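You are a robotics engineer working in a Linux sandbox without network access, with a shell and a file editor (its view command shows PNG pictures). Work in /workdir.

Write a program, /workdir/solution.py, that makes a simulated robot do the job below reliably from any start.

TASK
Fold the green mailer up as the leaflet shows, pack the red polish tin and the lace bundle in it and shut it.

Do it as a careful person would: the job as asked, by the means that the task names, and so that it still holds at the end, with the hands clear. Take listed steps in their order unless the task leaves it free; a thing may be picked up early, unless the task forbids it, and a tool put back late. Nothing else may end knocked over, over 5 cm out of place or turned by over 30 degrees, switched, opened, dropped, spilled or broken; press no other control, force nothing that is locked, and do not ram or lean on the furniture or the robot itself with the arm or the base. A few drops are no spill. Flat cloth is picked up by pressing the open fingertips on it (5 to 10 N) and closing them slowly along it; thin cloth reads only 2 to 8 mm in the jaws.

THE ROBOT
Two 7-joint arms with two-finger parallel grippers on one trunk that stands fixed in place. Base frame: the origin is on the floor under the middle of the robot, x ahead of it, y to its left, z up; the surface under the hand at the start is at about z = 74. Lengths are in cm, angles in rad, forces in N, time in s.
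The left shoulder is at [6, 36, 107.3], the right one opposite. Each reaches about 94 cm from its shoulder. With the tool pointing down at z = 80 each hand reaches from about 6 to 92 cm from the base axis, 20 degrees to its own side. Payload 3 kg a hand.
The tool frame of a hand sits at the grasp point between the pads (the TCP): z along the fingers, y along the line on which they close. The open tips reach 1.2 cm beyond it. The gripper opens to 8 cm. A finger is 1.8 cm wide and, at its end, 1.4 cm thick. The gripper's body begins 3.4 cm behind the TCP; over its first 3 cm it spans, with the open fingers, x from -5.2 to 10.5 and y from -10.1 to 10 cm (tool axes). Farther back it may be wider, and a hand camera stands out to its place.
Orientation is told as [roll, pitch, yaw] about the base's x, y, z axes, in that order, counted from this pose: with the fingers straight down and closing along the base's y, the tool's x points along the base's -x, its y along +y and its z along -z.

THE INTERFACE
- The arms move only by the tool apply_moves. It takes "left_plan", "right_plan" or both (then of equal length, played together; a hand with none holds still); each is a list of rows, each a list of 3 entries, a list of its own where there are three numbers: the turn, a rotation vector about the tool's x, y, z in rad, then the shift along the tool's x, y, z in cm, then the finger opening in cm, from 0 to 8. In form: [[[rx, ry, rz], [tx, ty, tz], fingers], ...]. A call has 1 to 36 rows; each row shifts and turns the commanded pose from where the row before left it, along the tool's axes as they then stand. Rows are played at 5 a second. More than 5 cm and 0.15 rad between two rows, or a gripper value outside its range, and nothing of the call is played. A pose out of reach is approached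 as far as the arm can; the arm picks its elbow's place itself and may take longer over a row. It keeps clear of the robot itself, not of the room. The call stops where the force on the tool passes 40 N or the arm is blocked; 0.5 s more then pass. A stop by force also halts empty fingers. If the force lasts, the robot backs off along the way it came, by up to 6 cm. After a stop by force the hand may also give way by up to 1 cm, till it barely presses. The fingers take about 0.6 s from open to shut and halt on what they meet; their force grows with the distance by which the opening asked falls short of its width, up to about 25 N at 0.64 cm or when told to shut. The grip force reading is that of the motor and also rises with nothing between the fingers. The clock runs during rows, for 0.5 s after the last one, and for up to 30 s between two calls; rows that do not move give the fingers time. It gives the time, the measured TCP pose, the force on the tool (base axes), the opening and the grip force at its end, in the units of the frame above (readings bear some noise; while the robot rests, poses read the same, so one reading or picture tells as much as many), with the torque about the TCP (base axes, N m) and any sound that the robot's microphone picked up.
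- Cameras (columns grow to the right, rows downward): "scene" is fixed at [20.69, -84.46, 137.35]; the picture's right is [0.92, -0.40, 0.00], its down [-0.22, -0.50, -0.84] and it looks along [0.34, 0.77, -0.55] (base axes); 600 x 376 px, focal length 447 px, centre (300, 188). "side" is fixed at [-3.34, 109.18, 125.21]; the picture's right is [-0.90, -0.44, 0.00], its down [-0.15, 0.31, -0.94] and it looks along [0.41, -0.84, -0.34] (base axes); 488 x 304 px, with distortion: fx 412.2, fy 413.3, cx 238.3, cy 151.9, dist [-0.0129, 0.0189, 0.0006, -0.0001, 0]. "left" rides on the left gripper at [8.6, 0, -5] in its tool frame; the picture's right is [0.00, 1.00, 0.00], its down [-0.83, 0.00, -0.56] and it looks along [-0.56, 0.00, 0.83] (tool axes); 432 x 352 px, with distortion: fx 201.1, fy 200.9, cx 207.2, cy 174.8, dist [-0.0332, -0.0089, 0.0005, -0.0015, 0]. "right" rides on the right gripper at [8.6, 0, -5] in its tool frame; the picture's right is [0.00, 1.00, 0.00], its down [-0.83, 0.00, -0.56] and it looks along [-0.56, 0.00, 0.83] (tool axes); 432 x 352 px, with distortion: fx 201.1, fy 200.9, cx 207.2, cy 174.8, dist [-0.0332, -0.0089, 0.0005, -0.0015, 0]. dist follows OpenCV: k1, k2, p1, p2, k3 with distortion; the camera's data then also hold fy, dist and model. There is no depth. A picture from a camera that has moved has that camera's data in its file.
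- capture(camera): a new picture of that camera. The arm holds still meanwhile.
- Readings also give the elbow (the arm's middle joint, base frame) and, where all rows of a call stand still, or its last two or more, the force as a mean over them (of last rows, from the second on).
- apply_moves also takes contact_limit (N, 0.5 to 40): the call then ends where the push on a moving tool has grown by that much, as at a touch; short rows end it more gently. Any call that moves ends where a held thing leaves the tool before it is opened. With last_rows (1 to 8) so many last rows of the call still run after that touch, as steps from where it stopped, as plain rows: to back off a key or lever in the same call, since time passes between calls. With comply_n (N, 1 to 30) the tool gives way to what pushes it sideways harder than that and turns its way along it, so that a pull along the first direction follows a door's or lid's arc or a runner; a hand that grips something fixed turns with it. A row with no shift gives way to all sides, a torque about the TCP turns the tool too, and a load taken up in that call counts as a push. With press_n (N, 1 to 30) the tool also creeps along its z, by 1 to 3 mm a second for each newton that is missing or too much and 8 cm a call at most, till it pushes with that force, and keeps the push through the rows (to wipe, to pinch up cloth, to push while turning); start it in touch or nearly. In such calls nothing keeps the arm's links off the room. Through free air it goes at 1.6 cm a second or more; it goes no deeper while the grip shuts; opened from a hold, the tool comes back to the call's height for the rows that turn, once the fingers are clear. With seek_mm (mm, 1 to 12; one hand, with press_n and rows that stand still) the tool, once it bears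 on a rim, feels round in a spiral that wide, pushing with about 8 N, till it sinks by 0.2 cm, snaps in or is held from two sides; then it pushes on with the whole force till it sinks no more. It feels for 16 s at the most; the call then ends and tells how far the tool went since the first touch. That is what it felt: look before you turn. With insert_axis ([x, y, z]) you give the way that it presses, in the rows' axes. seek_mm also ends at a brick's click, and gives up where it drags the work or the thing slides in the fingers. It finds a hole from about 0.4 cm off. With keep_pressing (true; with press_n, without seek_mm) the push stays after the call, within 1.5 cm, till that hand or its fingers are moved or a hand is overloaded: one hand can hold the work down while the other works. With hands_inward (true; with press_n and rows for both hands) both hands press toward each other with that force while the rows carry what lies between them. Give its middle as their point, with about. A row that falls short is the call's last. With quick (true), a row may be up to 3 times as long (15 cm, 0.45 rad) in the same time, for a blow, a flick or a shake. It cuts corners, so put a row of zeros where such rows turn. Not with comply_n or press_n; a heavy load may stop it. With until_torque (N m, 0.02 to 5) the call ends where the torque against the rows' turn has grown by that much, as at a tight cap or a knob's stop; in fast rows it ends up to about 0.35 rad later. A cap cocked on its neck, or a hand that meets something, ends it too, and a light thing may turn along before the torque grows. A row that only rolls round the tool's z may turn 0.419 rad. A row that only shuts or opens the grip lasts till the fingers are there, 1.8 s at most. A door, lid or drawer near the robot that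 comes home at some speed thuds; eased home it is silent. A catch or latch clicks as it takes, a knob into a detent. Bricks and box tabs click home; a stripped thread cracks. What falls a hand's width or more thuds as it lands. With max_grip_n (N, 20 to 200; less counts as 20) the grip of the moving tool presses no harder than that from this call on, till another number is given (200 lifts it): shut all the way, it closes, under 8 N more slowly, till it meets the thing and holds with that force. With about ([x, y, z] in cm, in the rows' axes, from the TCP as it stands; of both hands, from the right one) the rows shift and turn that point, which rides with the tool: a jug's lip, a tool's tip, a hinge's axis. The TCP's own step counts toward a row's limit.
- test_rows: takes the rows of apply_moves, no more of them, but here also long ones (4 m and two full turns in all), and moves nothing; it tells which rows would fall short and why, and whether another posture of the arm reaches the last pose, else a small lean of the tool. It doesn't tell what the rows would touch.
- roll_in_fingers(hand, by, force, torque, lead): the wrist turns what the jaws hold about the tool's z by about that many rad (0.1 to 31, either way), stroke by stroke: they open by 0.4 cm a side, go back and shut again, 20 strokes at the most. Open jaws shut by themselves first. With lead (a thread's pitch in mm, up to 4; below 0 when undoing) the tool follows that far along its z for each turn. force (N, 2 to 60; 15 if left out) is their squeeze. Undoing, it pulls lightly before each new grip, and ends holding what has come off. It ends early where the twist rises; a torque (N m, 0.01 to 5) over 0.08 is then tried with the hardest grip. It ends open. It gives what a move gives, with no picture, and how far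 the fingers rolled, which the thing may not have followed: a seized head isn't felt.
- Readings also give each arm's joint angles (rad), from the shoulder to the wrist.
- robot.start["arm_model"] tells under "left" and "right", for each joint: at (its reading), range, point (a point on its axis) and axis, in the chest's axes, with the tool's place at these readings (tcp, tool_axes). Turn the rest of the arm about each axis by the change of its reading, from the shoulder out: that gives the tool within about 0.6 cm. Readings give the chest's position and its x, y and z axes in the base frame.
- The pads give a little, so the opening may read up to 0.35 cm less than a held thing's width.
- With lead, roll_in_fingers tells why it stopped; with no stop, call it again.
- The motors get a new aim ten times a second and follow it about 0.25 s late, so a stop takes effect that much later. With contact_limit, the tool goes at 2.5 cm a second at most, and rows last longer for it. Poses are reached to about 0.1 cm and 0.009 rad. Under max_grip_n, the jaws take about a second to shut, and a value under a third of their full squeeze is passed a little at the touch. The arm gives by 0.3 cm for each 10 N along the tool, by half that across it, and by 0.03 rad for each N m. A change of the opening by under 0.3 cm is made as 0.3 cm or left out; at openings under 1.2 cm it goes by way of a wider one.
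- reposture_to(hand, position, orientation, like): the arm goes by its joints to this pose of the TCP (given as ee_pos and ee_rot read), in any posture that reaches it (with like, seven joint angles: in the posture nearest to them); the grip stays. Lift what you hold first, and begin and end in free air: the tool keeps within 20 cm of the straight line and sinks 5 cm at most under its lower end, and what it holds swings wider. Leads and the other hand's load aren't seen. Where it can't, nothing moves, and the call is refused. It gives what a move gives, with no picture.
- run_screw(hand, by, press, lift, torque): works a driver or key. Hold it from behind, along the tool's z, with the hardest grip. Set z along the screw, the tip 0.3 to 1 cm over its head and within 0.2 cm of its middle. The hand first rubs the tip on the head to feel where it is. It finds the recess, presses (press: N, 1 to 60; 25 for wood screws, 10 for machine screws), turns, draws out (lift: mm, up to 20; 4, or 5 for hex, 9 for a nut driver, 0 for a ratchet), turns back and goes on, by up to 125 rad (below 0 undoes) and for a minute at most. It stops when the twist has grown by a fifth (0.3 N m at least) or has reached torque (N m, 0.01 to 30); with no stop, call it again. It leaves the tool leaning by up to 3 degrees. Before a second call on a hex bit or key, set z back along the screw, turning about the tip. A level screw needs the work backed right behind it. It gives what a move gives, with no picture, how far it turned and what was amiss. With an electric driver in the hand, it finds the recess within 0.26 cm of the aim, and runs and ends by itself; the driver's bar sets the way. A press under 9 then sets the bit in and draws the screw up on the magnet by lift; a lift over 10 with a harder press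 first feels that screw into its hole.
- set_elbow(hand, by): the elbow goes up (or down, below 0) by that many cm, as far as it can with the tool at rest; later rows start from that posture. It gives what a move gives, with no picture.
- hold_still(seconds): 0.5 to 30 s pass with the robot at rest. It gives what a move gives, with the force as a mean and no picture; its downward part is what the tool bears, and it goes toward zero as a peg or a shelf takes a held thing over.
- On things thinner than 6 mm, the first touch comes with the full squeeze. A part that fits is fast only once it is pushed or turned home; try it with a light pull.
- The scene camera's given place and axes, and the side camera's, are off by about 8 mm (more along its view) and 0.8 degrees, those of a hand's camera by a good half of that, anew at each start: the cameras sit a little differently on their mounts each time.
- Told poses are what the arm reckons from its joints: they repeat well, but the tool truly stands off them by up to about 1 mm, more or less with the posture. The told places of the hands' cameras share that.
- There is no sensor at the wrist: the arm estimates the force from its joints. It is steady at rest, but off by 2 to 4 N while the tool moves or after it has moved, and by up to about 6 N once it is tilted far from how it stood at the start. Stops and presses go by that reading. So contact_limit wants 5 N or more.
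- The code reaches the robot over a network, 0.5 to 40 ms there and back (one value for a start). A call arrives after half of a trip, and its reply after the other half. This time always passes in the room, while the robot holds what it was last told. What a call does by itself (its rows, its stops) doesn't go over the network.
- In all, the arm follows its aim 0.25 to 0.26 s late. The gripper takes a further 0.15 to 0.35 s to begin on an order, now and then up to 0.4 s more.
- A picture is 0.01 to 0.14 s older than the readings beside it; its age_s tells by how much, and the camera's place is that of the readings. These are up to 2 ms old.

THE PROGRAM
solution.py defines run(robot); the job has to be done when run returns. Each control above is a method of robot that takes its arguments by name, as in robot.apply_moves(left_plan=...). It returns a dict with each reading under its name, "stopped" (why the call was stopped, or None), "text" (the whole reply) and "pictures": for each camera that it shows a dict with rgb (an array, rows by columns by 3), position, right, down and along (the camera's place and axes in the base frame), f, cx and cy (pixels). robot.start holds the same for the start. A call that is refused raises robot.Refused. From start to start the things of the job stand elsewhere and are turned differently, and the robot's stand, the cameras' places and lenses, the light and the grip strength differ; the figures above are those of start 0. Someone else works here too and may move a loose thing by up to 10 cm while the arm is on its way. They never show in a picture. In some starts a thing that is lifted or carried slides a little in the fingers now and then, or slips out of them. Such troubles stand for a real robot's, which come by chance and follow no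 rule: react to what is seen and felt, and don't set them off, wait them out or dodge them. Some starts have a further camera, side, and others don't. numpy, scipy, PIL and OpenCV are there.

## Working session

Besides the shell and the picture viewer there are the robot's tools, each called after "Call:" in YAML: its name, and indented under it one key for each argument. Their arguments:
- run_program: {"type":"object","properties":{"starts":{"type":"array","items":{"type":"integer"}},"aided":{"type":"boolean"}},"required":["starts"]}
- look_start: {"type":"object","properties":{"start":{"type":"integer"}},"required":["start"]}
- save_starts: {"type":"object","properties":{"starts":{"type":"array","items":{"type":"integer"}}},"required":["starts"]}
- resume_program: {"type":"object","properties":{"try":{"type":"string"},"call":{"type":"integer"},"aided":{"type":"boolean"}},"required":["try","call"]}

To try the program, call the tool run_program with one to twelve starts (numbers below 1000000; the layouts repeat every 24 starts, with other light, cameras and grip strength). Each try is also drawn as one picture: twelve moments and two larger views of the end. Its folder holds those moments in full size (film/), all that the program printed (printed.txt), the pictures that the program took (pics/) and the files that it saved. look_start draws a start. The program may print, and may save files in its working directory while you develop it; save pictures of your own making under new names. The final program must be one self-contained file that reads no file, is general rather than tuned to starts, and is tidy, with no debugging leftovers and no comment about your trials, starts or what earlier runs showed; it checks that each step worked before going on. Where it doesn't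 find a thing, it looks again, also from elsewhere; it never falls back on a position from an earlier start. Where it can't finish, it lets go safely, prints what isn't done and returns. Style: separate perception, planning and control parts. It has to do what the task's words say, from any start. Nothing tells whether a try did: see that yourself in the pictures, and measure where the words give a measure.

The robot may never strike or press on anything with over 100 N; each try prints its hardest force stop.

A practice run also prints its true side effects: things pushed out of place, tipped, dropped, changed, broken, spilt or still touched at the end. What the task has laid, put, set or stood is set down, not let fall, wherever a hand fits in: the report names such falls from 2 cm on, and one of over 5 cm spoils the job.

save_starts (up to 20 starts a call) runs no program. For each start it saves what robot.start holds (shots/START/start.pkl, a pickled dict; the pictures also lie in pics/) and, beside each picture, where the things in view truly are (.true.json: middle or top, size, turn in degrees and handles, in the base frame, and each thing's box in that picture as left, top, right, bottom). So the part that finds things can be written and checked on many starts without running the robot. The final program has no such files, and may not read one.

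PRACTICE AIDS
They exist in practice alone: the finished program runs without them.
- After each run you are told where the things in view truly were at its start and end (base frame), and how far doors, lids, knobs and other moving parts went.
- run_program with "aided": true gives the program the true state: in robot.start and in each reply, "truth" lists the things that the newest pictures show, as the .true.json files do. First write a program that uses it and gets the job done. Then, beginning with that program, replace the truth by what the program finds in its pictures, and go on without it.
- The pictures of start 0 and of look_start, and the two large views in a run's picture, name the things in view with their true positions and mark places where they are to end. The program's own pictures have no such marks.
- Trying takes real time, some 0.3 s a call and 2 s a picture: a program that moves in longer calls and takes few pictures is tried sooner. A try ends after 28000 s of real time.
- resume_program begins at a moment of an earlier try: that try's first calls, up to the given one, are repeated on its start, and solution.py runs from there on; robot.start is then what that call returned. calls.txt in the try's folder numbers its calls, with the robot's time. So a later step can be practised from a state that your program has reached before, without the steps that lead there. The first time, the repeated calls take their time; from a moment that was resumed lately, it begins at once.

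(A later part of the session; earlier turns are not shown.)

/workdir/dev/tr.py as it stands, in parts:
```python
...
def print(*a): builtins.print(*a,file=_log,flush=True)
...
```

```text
truly, at the start (base frame, cm): green mailer middle [36.1, 15.2, 74.1], turned -101.0 degrees; red polish tin middle [46.0, 44.6, 75.0], turned 148.0 degrees; green mailer inside top [36.5, 15.2, 74.3], turned -101.0 degrees; lace bundle middle [31.0, -27.7, 74.8], turned -114.0 degrees; green mailer left inner wall middle [39.8, 34.8, 74.1], turned to 0.0 degrees (shut 90.0, open 0.0); green mailer left wall top middle [39.1, 31.4, 74.1], turned to 0.0 degrees (shut 90.0, open 0.0); green mailer left outer wall middle [38.5, 28.0, 74.1], turned to -0.0 degrees (shut 90.0, open 0.0); green mailer right lid wing middle [51.2, 1.2, 74.1], turned to 0.0 degrees (shut 90.0, open 0.0); green mailer left back ear middle [46.8, 25.4, 74.1], turned to 0.0 degrees (shut 90.0, open 0.0); green mailer left front ear middle [29.8, 28.6, 74.1], turned to -0.0 degrees (shut 90.0, open 0.0); green mailer right back ear middle [42.4, 1.8, 74.1], turned to 0.0 degrees (shut 90.0, open 0.0); green mailer lid middle [53.2, 12.0, 74.1], turned to -0.0 degrees (shut 90.0, open 0.0); green mailer tuck flap middle [61.4, 10.5, 74.1], turned to -0.0 degrees (shut 90.0, open 0.0); green mailer back wall middle [44.8, 13.6, 74.1], turned to -0.0 degrees (shut 90.0, open 0.0); green mailer left lid wing middle [55.3, 22.8, 74.1], turned to 0.0 degrees (shut 90.0, open 0.0); green mailer right outer wall middle [33.7, 2.5, 74.1], turned to -0.0 degrees (shut 90.0, open 0.0)
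truly, at the end (base frame, cm): green mailer middle [46.6, -3.9, 74.1], turned -103.0 degrees; red polish tin middle [46.0, -0.1, 75.3], turned 136.0 degrees; green mailer inside top [47.0, -3.9, 74.3], turned -103.0 degrees; lace bundle middle [46.3, -6.5, 75.1], turned -158.0 degrees; green mailer right wall top middle [44.4, -13.1, 80.5], turned to 86.7 degrees (shut 90.0, open 0.0); green mailer right outer wall middle [44.3, -13.4, 77.3], turned to 89.6 degrees (shut 90.0, open 0.0); green mailer right back ear middle [47.4, -13.8, 77.1], turned to 89.5 degrees (shut 90.0, open 0.0); green mailer right lid wing middle [44.8, -12.2, 77.9], turned to 94.8 degrees (shut 90.0, open 0.0); green mailer right inner wall middle [44.5, -12.8, 77.4], turned to 92.7 degrees (shut 90.0, open 0.0); green mailer right front ear middle [41.3, -12.4, 77.2], turned to 89.5 degrees (shut 90.0, open 0.0); leaflet middle [75.2, -22.0, 87.3], turned -86.0 degrees
truly, parts that move: green mailer left inner wall turns from 90 (shut) to 0 (open) degrees: 0 at the start, 0 to 122.4 on the way, 91.9 at the end; green mailer left wall top turns from 90 (shut) to 0 (open) degrees: 0 at the start, 0 to 90.4 on the way, 87.4 at the end; green mailer left outer wall turns from 90 (shut) to 0 (open) degrees: -0 at the start, -1.6 to 90.5 on the way, 89.6 at the end; green mailer right lid wing turns from 90 (shut) to 0 (open) degrees: 0 at the start, -0.4 to 172 on the way, 94.8 at the end; green mailer left back ear turns from 90 (shut) to 0 (open) degrees: 0 at the start, -63.8 to 153.4 on the way, 89.5 at the end; green mailer left front ear turns from 90 (shut) to 0 (open) degrees: -0 at the start, -0 to 157.3 on the way, 89.5 at the end; green mailer right back ear turns from 90 (shut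) to 0 (open) degrees: 0 at the start, -63.8 to 165.1 on the way, 89.5 at the end; green mailer lid turns from 90 (shut) to 0 (open) degrees: -0 at the start, -0.9 to 91.4 on the way, 91.4 at the end
Trying to break the back crease: the right hand does not hold the right inner wall.
The mailer is folded, packed and shut.

start 1034: the program ran to its end; ended at 1015 s after 582 calls; force stops 1, the hardest at 40 N; side effects: none; picture: runs/113_start1034/film.png
truly, at the start (base frame, cm): green mailer middle [37.9, -9.0, 74.1], turned -70.0 degrees; red polish tin middle [40.4, 20.0, 75.0], turned -69.0 degrees; green mailer inside top [38.3, -8.9, 74.3], turned -70.0 degrees; lace bundle middle [43.0, -40.1, 74.8], turned -10.0 degrees; leaflet middle [72.3, -36.6, 87.3], turned -109.0 degrees; green mailer left back ear middle [42.0, 5.2, 74.1], turned to 0.0 degrees (shut 90.0, open 0.0); green mailer left outer wall middle [33.5, 3.2, 74.1], turned to -0.0 degrees (shut 90.0, open 0.0); green mailer right inner wall middle [44.7, -27.8, 74.1], turned to 0.0 degrees (shut 90.0, open 0.0); green mailer left wall top middle [32.3, 6.5, 74.1], turned to 0.0 degrees (shut 90.0, open 0.0); green mailer left inner wall middle [31.1, 9.7, 74.1], turned to 0.0 degrees (shut 90.0, open 0.0); green mailer left lid wing middle [50.6, 7.3, 74.1], turned to 0.0 degrees (shut 90.0, open 0.0); green mailer right wall top middle [43.5, -24.5, 74.1], turned to 0.0 degrees (shut 90.0, open 0.0); green mailer back wall middle [46.2, -6.0, 74.1], turned to -0.0 degrees (shut 90.0, open 0.0); green mailer right outer wall middle [42.3, -21.3, 74.1], turned to -0.0 degrees (shut 90.0, open 0.0); green mailer right back ear middle [50.1, -17.4, 74.1], turned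 to 0.0 degrees (shut 90.0, open 0.0); green mailer left front ear middle [25.7, -0.7, 74.1], turned to -0.0 degrees (shut 90.0, open 0.0)
truly, at the end (base frame, cm): green mailer middle [49.6, 20.2, 74.1], turned -107.0 degrees; red polish tin middle [49.1, 24.2, 75.3], turned -86.0 degrees; green mailer inside top [50.0, 20.1, 74.3], turned -107.0 degrees; lace bundle middle [48.9, 17.8, 75.1], turned -161.0 degrees; green mailer left wall top middle [52.4, 29.3, 80.5], turned to 87.8 degrees (shut 90.0, open 0.0); green mailer left front ear middle [49.4, 30.3, 77.2], turned to 89.5 degrees (shut 90.0, open 0.0); green mailer left lid wing middle [52.2, 28.3, 77.9], turned to 94.1 degrees (shut 90.0, open 0.0); green mailer left outer wall middle [52.5, 29.6, 77.3], turned to 89.6 degrees (shut 90.0, open 0.0); green mailer left inner wall middle [52.3, 28.9, 77.4], turned to 91.5 degrees (shut 90.0, open 0.0); green mailer left back ear middle [55.4, 28.4, 77.1], turned to 89.5 degrees (shut 90.0, open 0.0); green mailer lid middle [49.6, 20.2, 80.2], turned to 91.2 degrees (shut 90.0, open 0.0); green mailer front wall middle [44.1, 21.9, 77.3], turned to 89.2 degrees (shut 90.0, open 0.0); green mailer tuck flap middle [44.4, 21.8, 77.2], turned to 88.4 degrees (shut 90.0, open 0.0); leaflet middle [72.3, -36.6, 87.3], turned -109.0 degrees; green mailer back wall middle [54.9, 18.5, 77.3], turned to 91.2 degrees (shut 90.0, open 0.0); green mailer right wall top middle [46.7, 11.1, 80.5], turned to 87.1 degrees (shut 90.0, open 0.0)
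truly, parts that move: green mailer left back ear turns from 90 (shut) to 0 (open) degrees: 0 at the start, -57.4 to 152.6 on the way, 89.5 at the end; green mailer left outer wall turns from 90 (shut) to 0 (open) degrees: -0 at the start, -1.8 to 90.5 on the way, 89.6 at the end; green mailer right inner wall turns from 90 (shut) to 0 (open) degrees: 0 at the start, 0 to 131.9 on the way, 92.2 at the end; green mailer left wall top turns from 90 (shut) to 0 (open) degrees: 0 at the start, 0 to 90.5 on the way, 87.8 at the end; green mailer left inner wall turns from 90 (shut) to 0 (open) degrees: 0 at the start, 0 to 125.1 on the way, 91.5 at the end; green mailer left lid wing turns from 90 (shut) to 0 (open) degrees: 0 at the start, 0 to 172 on the way, 94.1 at the end; green mailer right wall top turns from 90 (shut) to 0 (open) degrees: 0 at the start, -0.2 to 90.4 on the way, 87.1 at the end; green mailer back wall turns from 90 (shut) to 0 (open) degrees: -0 at the start, -0.4 to 157.6 on the way, 91.2 at the end
The mailer is folded, packed and shut.

start 1035: the program ran to its end; ended at 1059 s after 612 calls; force stops 0; side effects: none; picture: runs/113_start1035/film.png
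truly, at the start (base frame, cm): green mailer middle [48.9, 0.7, 74.1], turned -105.0 degrees; red polish tin middle [37.0, 31.4, 75.0], turned 75.0 degrees; green mailer inside top [49.3, 0.6, 74.3], turned -105.0 degrees; lace bundle middle [39.7, -38.5, 74.8], turned 166.0 degrees; green mailer left wall top middle [53.3, 16.6, 74.1], turned to 0.0 degrees (shut 90.0, open 0.0); green mailer left outer wall middle [52.4, 13.2, 74.1], turned to -0.0 degrees (shut 90.0, open 0.0); green mailer left front ear middle [43.7, 14.6, 74.1], turned to -0.0 degrees (shut 90.0, open 0.0); green mailer left inner wall middle [54.2, 19.9, 74.1], turned to 0.0 degrees (shut 90.0, open 0.0); green mailer right back ear middle [54.1, -13.1, 74.1], turned to 0.0 degrees (shut 90.0, open 0.0); green mailer left back ear middle [60.4, 10.0, 74.1], turned to 0.0 degrees (shut 90.0, open 0.0); green mailer right lid wing middle [62.9, -14.5, 74.1], turned to 0.0 degrees (shut 90.0, open 0.0); green mailer right inner wall middle [43.7, -18.5, 74.1], turned to 0.0 degrees (shut 90.0, open 0.0); leaflet middle [76.3, -37.6, 87.3], turned -89.0 degrees; green mailer right wall top middle [44.6, -15.2, 74.1], turned to 0.0 degrees (shut 90.0, open 0.0); green mailer front wall middle [40.5, 3.0, 74.1], turned to 0.0 degrees (shut 90.0, open 0.0); green mailer right outer wall middle [45.5, -11.8, 74.1], turned to -0.0 degrees (shut 90.0, open 0.0)
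truly, at the end (base frame, cm): green mailer middle [46.7, -4.1, 74.1], turned -102.0 degrees; red polish tin middle [46.0, -0.5, 75.3], turned 61.0 degrees; green mailer inside top [47.1, -4.2, 74.3], turned -102.0 degrees; lace bundle middle [46.5, -6.7, 75.1], turned 25.0 degrees; green mailer right wall top middle [44.7, -13.4, 80.5], turned to 87.4 degrees (shut 90.0, open 0.0); green mailer right outer wall middle [44.6, -13.7, 77.3], turned to 89.6 degrees (shut 90.0, open 0.0); green mailer right back ear middle [47.7, -14.0, 77.1], turned to 89.5 degrees (shut 90.0, open 0.0); green mailer right lid wing middle [45.0, -12.5, 77.9], turned to 92.1 degrees (shut 90.0, open 0.0); leaflet middle [76.3, -37.6, 87.3], turned -89.0 degrees; green mailer right inner wall middle [44.8, -13.0, 77.4], turned to 91.9 degrees (shut 90.0, open 0.0)
truly, parts that move: green mailer left wall top turns from 90 (shut) to 0 (open) degrees: 0 at the start, -0.1 to 90.4 on the way, 87.5 at the end; green mailer left outer wall turns from 90 (shut) to 0 (open) degrees: -0 at the start, -1.3 to 90.5 on the way, 89.6 at the end; green mailer left front ear turns from 90 (shut) to 0 (open) degrees: -0 at the start, -0 to 158.7 on the way, 89.5 at the end; green mailer left inner wall turns from 90 (shut) to 0 (open) degrees: 0 at the start, -0.1 to 129.6 on the way, 91.9 at the end; green mailer right back ear turns from 90 (shut) to 0 (open) degrees: 0 at the start, -62.3 to 164.6 on the way, 89.5 at the end; green mailer left back ear turns from 90 (shut) to 0 (open) degrees: 0 at the start, -62.3 to 153.7 on the way, 89.5 at the end; green mailer right lid wing turns from 90 (shut) to 0 (open) degrees: 0 at the start, 0 to 172 on the way, 92.1 at the end; green mailer right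 inner wall turns from 90 (shut) to 0 (open) degrees: 0 at the start, 0 to 133.6 on the way, 91.9 at the end
The mailer is folded, packed and shut.
```

```bash
cd /workdir && md5sum solution.py && wc -l solution.py && ls runs | grep '^113' && ls runs/113_start1030 runs/113_start1030/film && grep -nE "truth|open\(|pickle|imwrite|\.save\(" solution.py
```

```text
fe416c888034dbbb98612a3dec0b5ba8  solution.py
2118 solution.py
113_start1024
113_start1025
113_start1026
113_start1027
113_start1028
113_start1029
113_start1030
113_start1031
113_start1032
113_start1033
113_start1034
113_start1035
runs/113_start1030:
calls.txt
film
film.png
pics
printed.txt
solution.py

runs/113_start1030/film:
00_0s.png
01_35s.png
02_88s.png
03_128s.png
04_182s.png
05_261s.png
06_324s.png
07_449s.png
08_616s.png
09_759s.png
10_888s.png
11_1034s.png
```

View /workdir/runs/113_start1030/film.png

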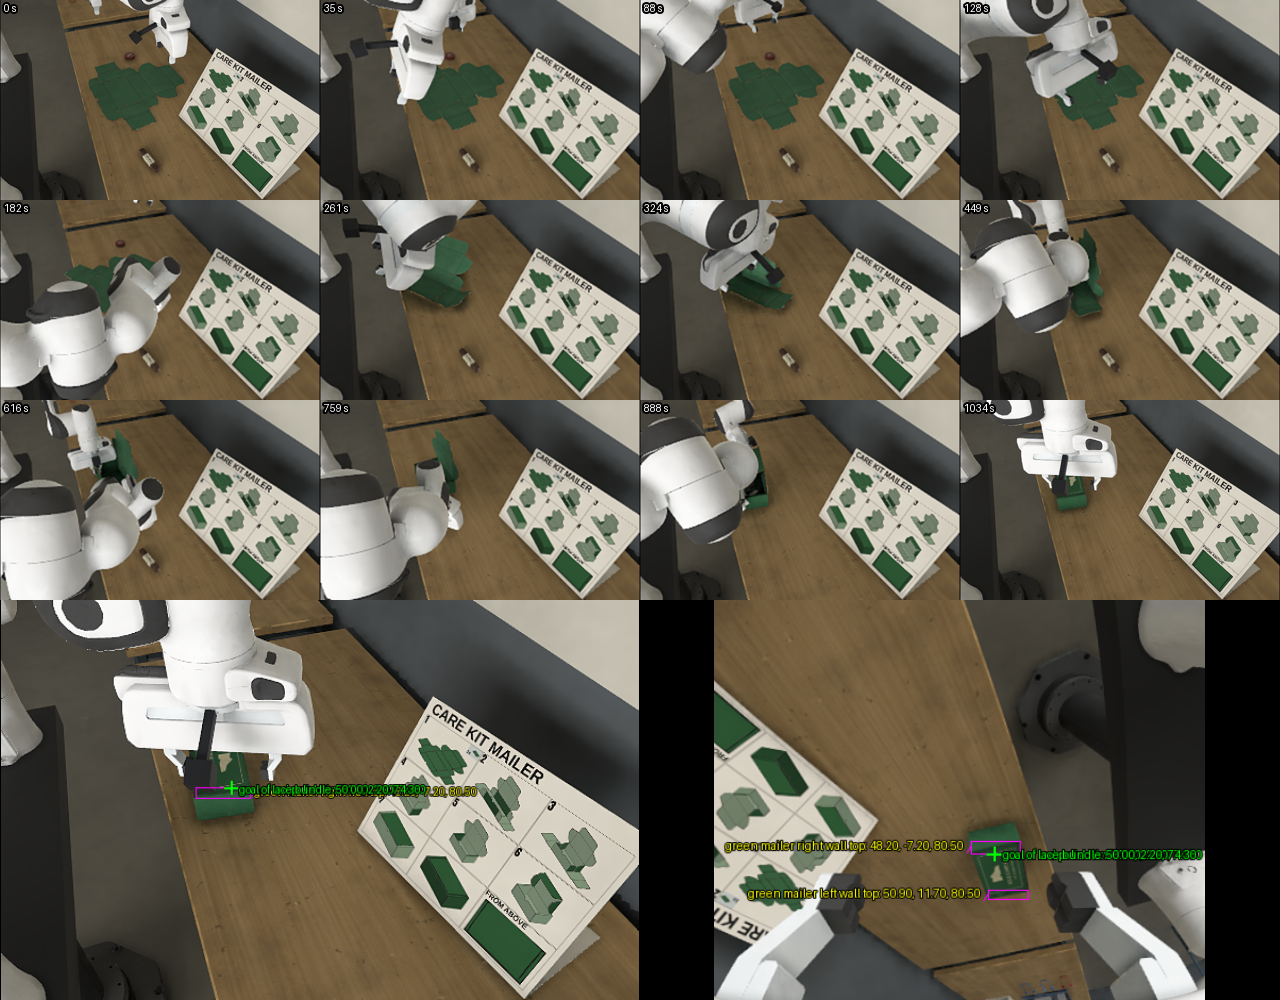

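```bash
cd /workdir && python3 - <<'E'
import glob,os
from PIL import Image, ImageDraw
ds=sorted(glob.glob('runs/113_start*'))
W,H=640,200
sheet=Image.new('RGB',(W*2+0,H*6*3//2),'black')
sheet=Image.new('RGB',(1920,300*6),'black')
for i,d in enumerate(ds):
    im=Image.open(d+'/film.png').convert('RGB')
    c=im.crop((0,600,1280,1000)).resize((960,300))
    ImageDraw.Draw(c).text((4,4),d[-4:],fill='yellow')
    sheet.paste(c,((i%2)*960,(i//2)*300))
sheet.save('/tmp/end113.png')
E
for d in runs/113_start*; do echo "$d: $(tail -n 1 $d/printed.txt)"; cmp $d/solution.py solution.py; done; ls runs/113_start1030/pics | tail -6
```

```text
runs/113_start1024: The mailer is folded, packed and shut.
runs/113_start1025: The mailer is folded, packed and shut.
runs/113_start1026: The mailer is folded, packed and shut.
runs/113_start1027: The mailer is folded, packed and shut.
runs/113_start1028: The mailer is folded, packed and shut.
runs/113_start1029: The mailer is folded, packed and shut.
runs/113_start1030: The mailer is folded, packed and shut.
runs/113_start1031: The mailer is folded, packed and shut.
runs/113_start1032: The mailer is folded, packed and shut.
runs/113_start1033: The mailer is folded, packed and shut.
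runs/113_start1034: The mailer is folded, packed and shut.
runs/113_start1035: The mailer is folded, packed and shut.
650_right.json
650_right.png
664_left.json
664_left.png
665_right.json
665_right.png
```

View /tmp/end113.png

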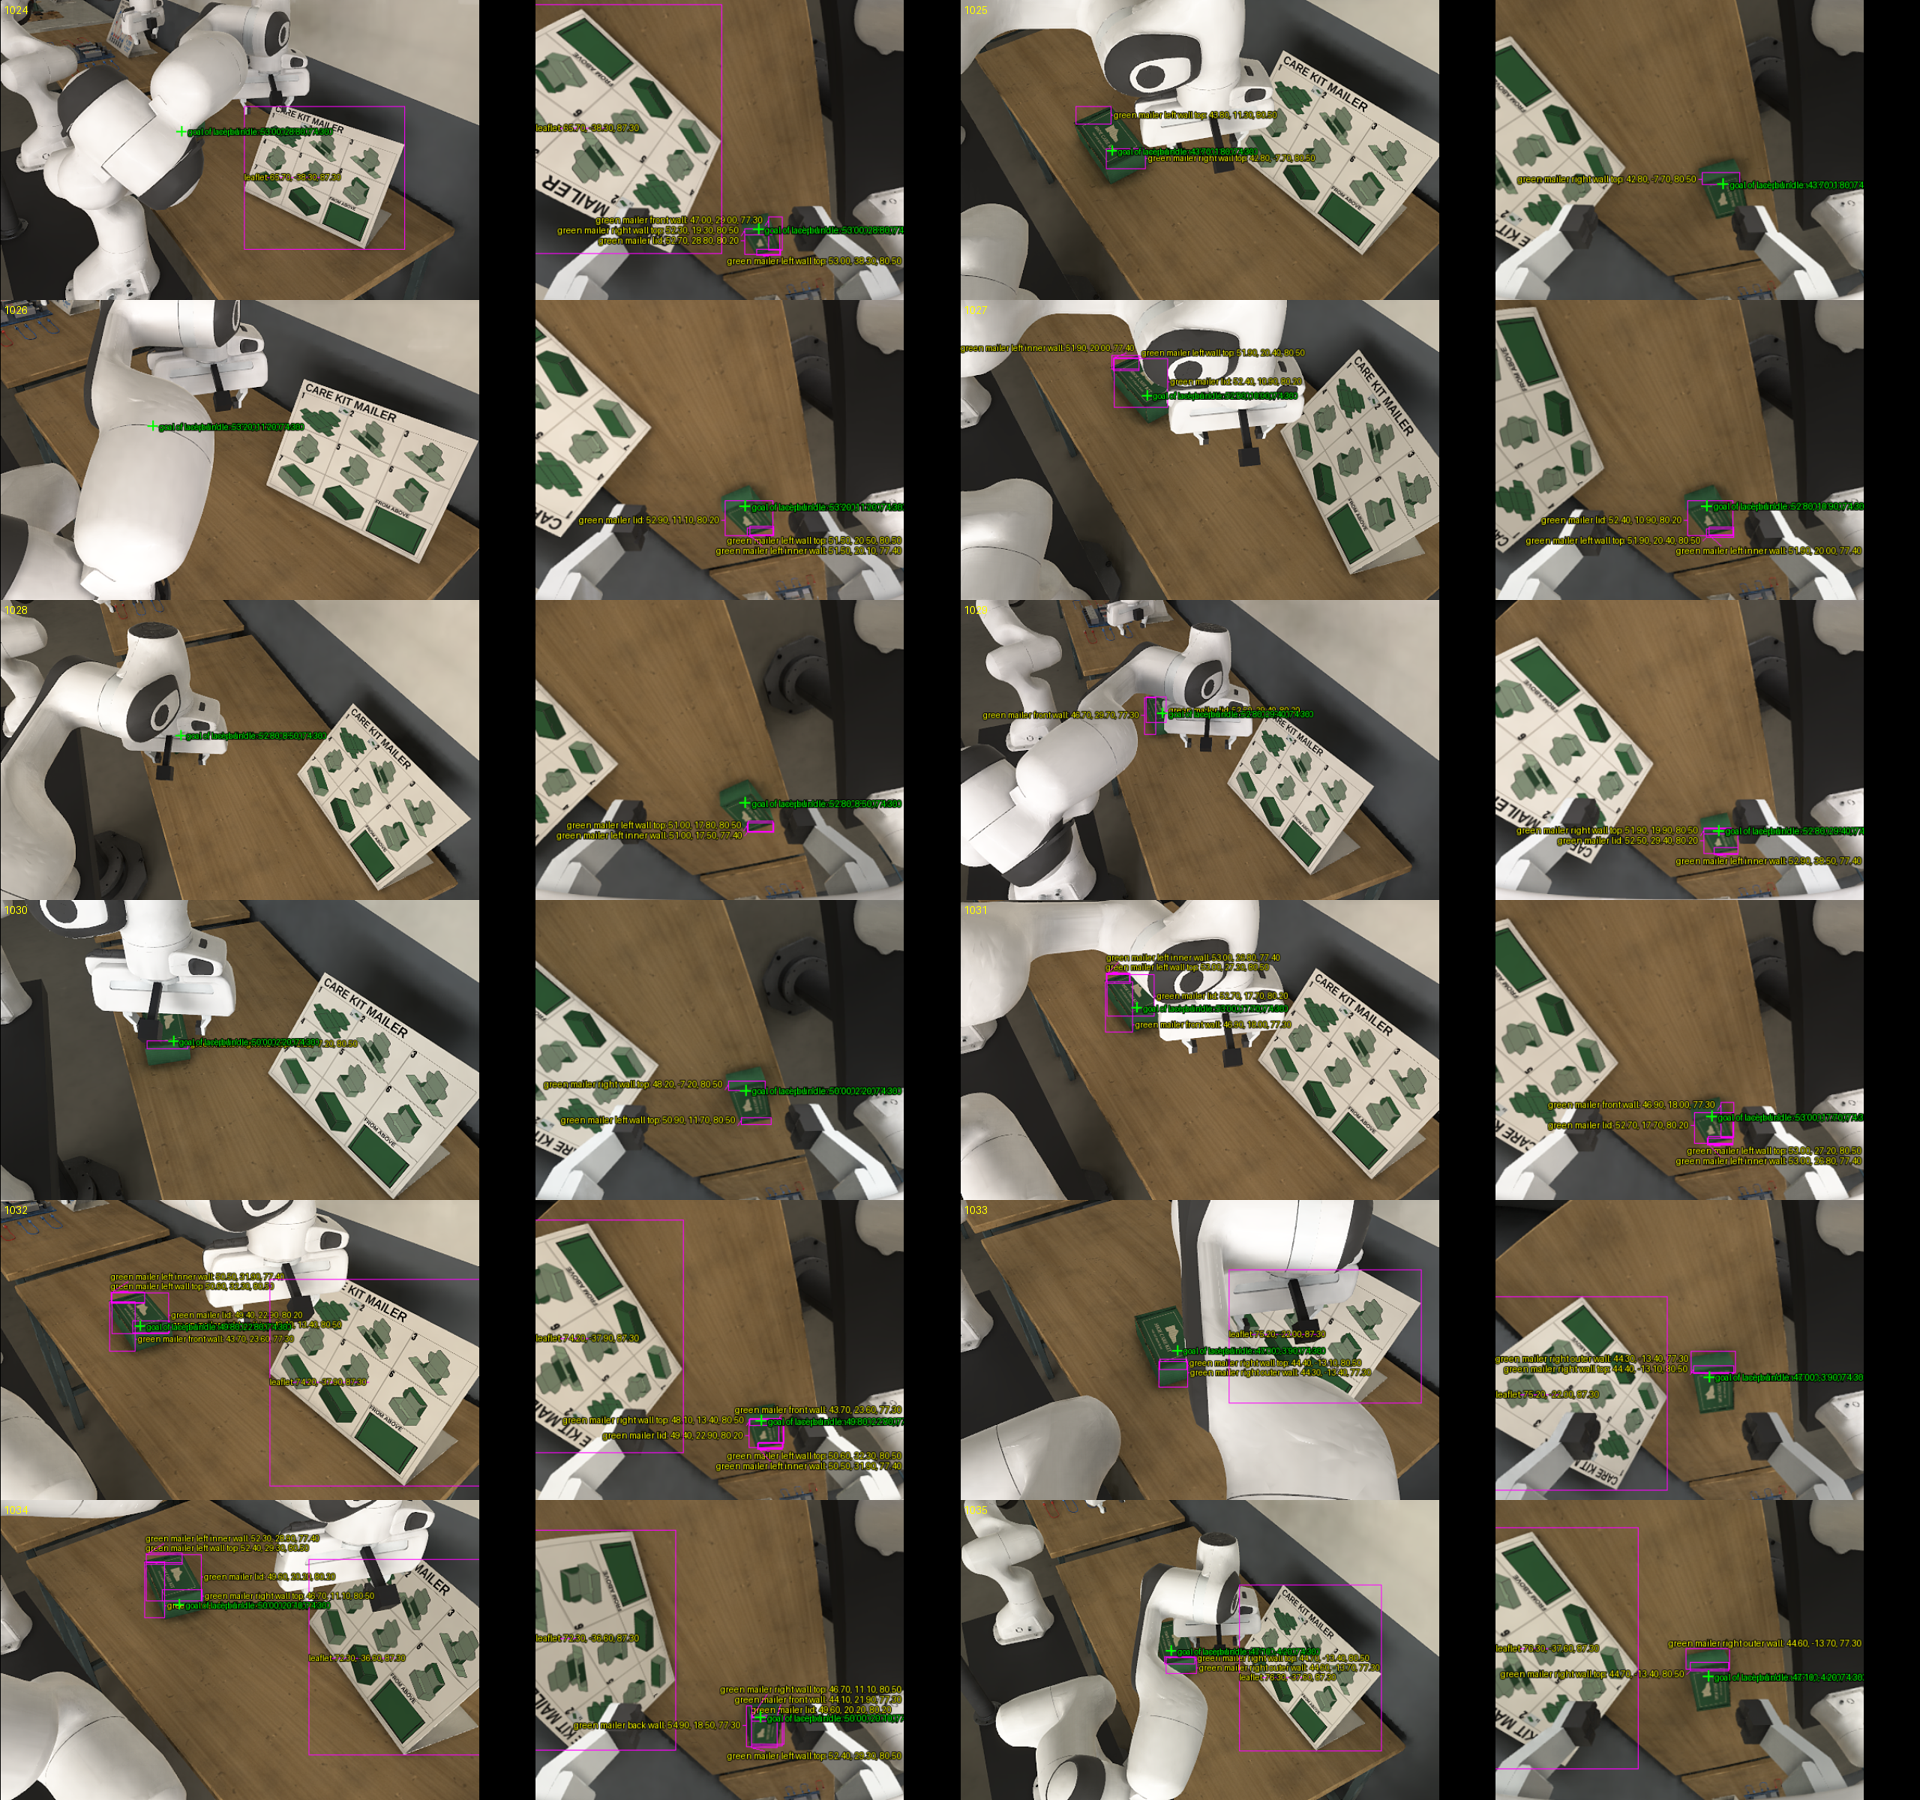

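```bash
cd /workdir && python3 - <<'E'
from PIL import Image
import glob
fs=sorted(glob.glob('runs/113_start1030/pics/*.png'))[-3:]
print(fs)
s=Image.new('RGB',(648*3,528))
for i,f in enumerate(fs):
    s.paste(Image.open(f).convert('RGB').resize((648,528),Image.LANCZOS),(i*648,0))
s.save('/tmp/e1030.png')
E
cat runs/113_start1030/printed.txt
```

```text
['runs/113_start1030/pics/650_right.png', 'runs/113_start1030/pics/664_left.png', 'runs/113_start1030/pics/665_right.png']
Trying to pack the lace bundle: the right hand was stopped: stopped in row 5 (right hand): the held thing left the tool; the commanded pose is now the measured one.
The mailer is folded, packed and shut.
```

View /tmp/e1030.png

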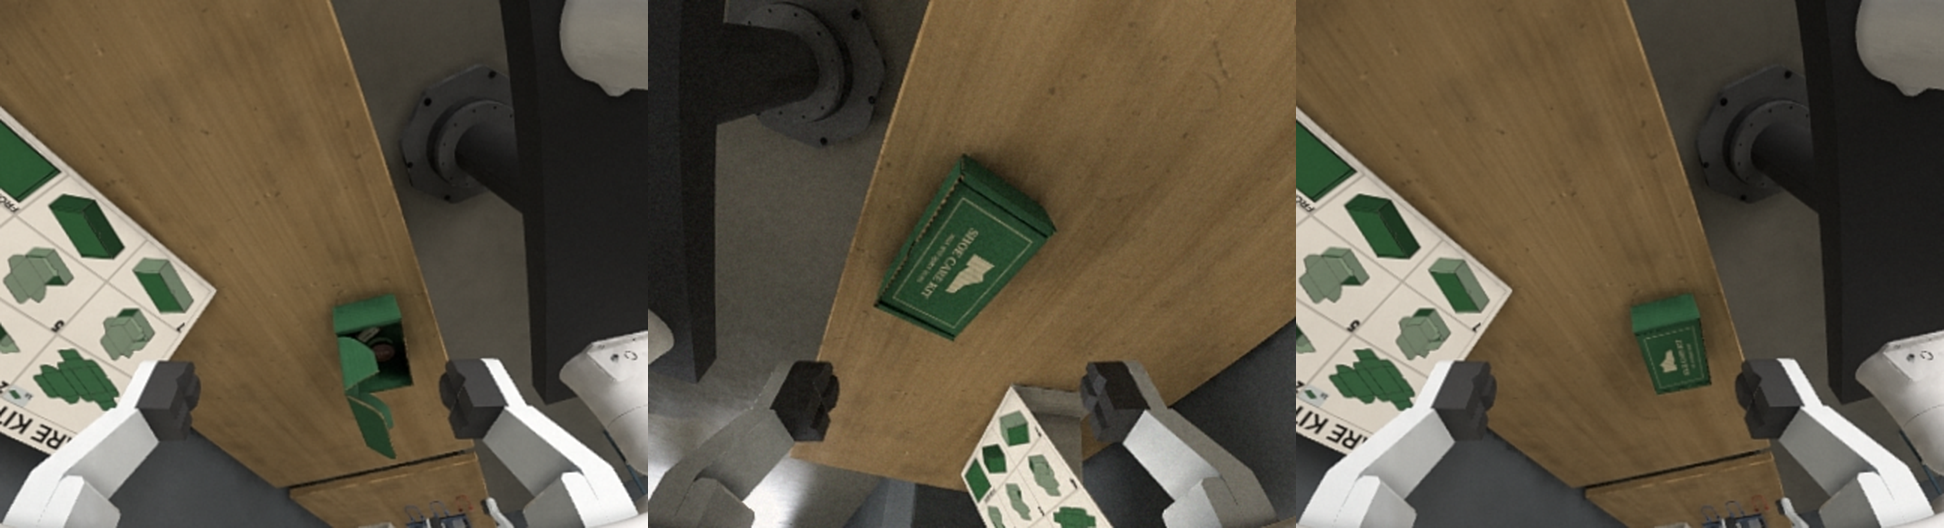

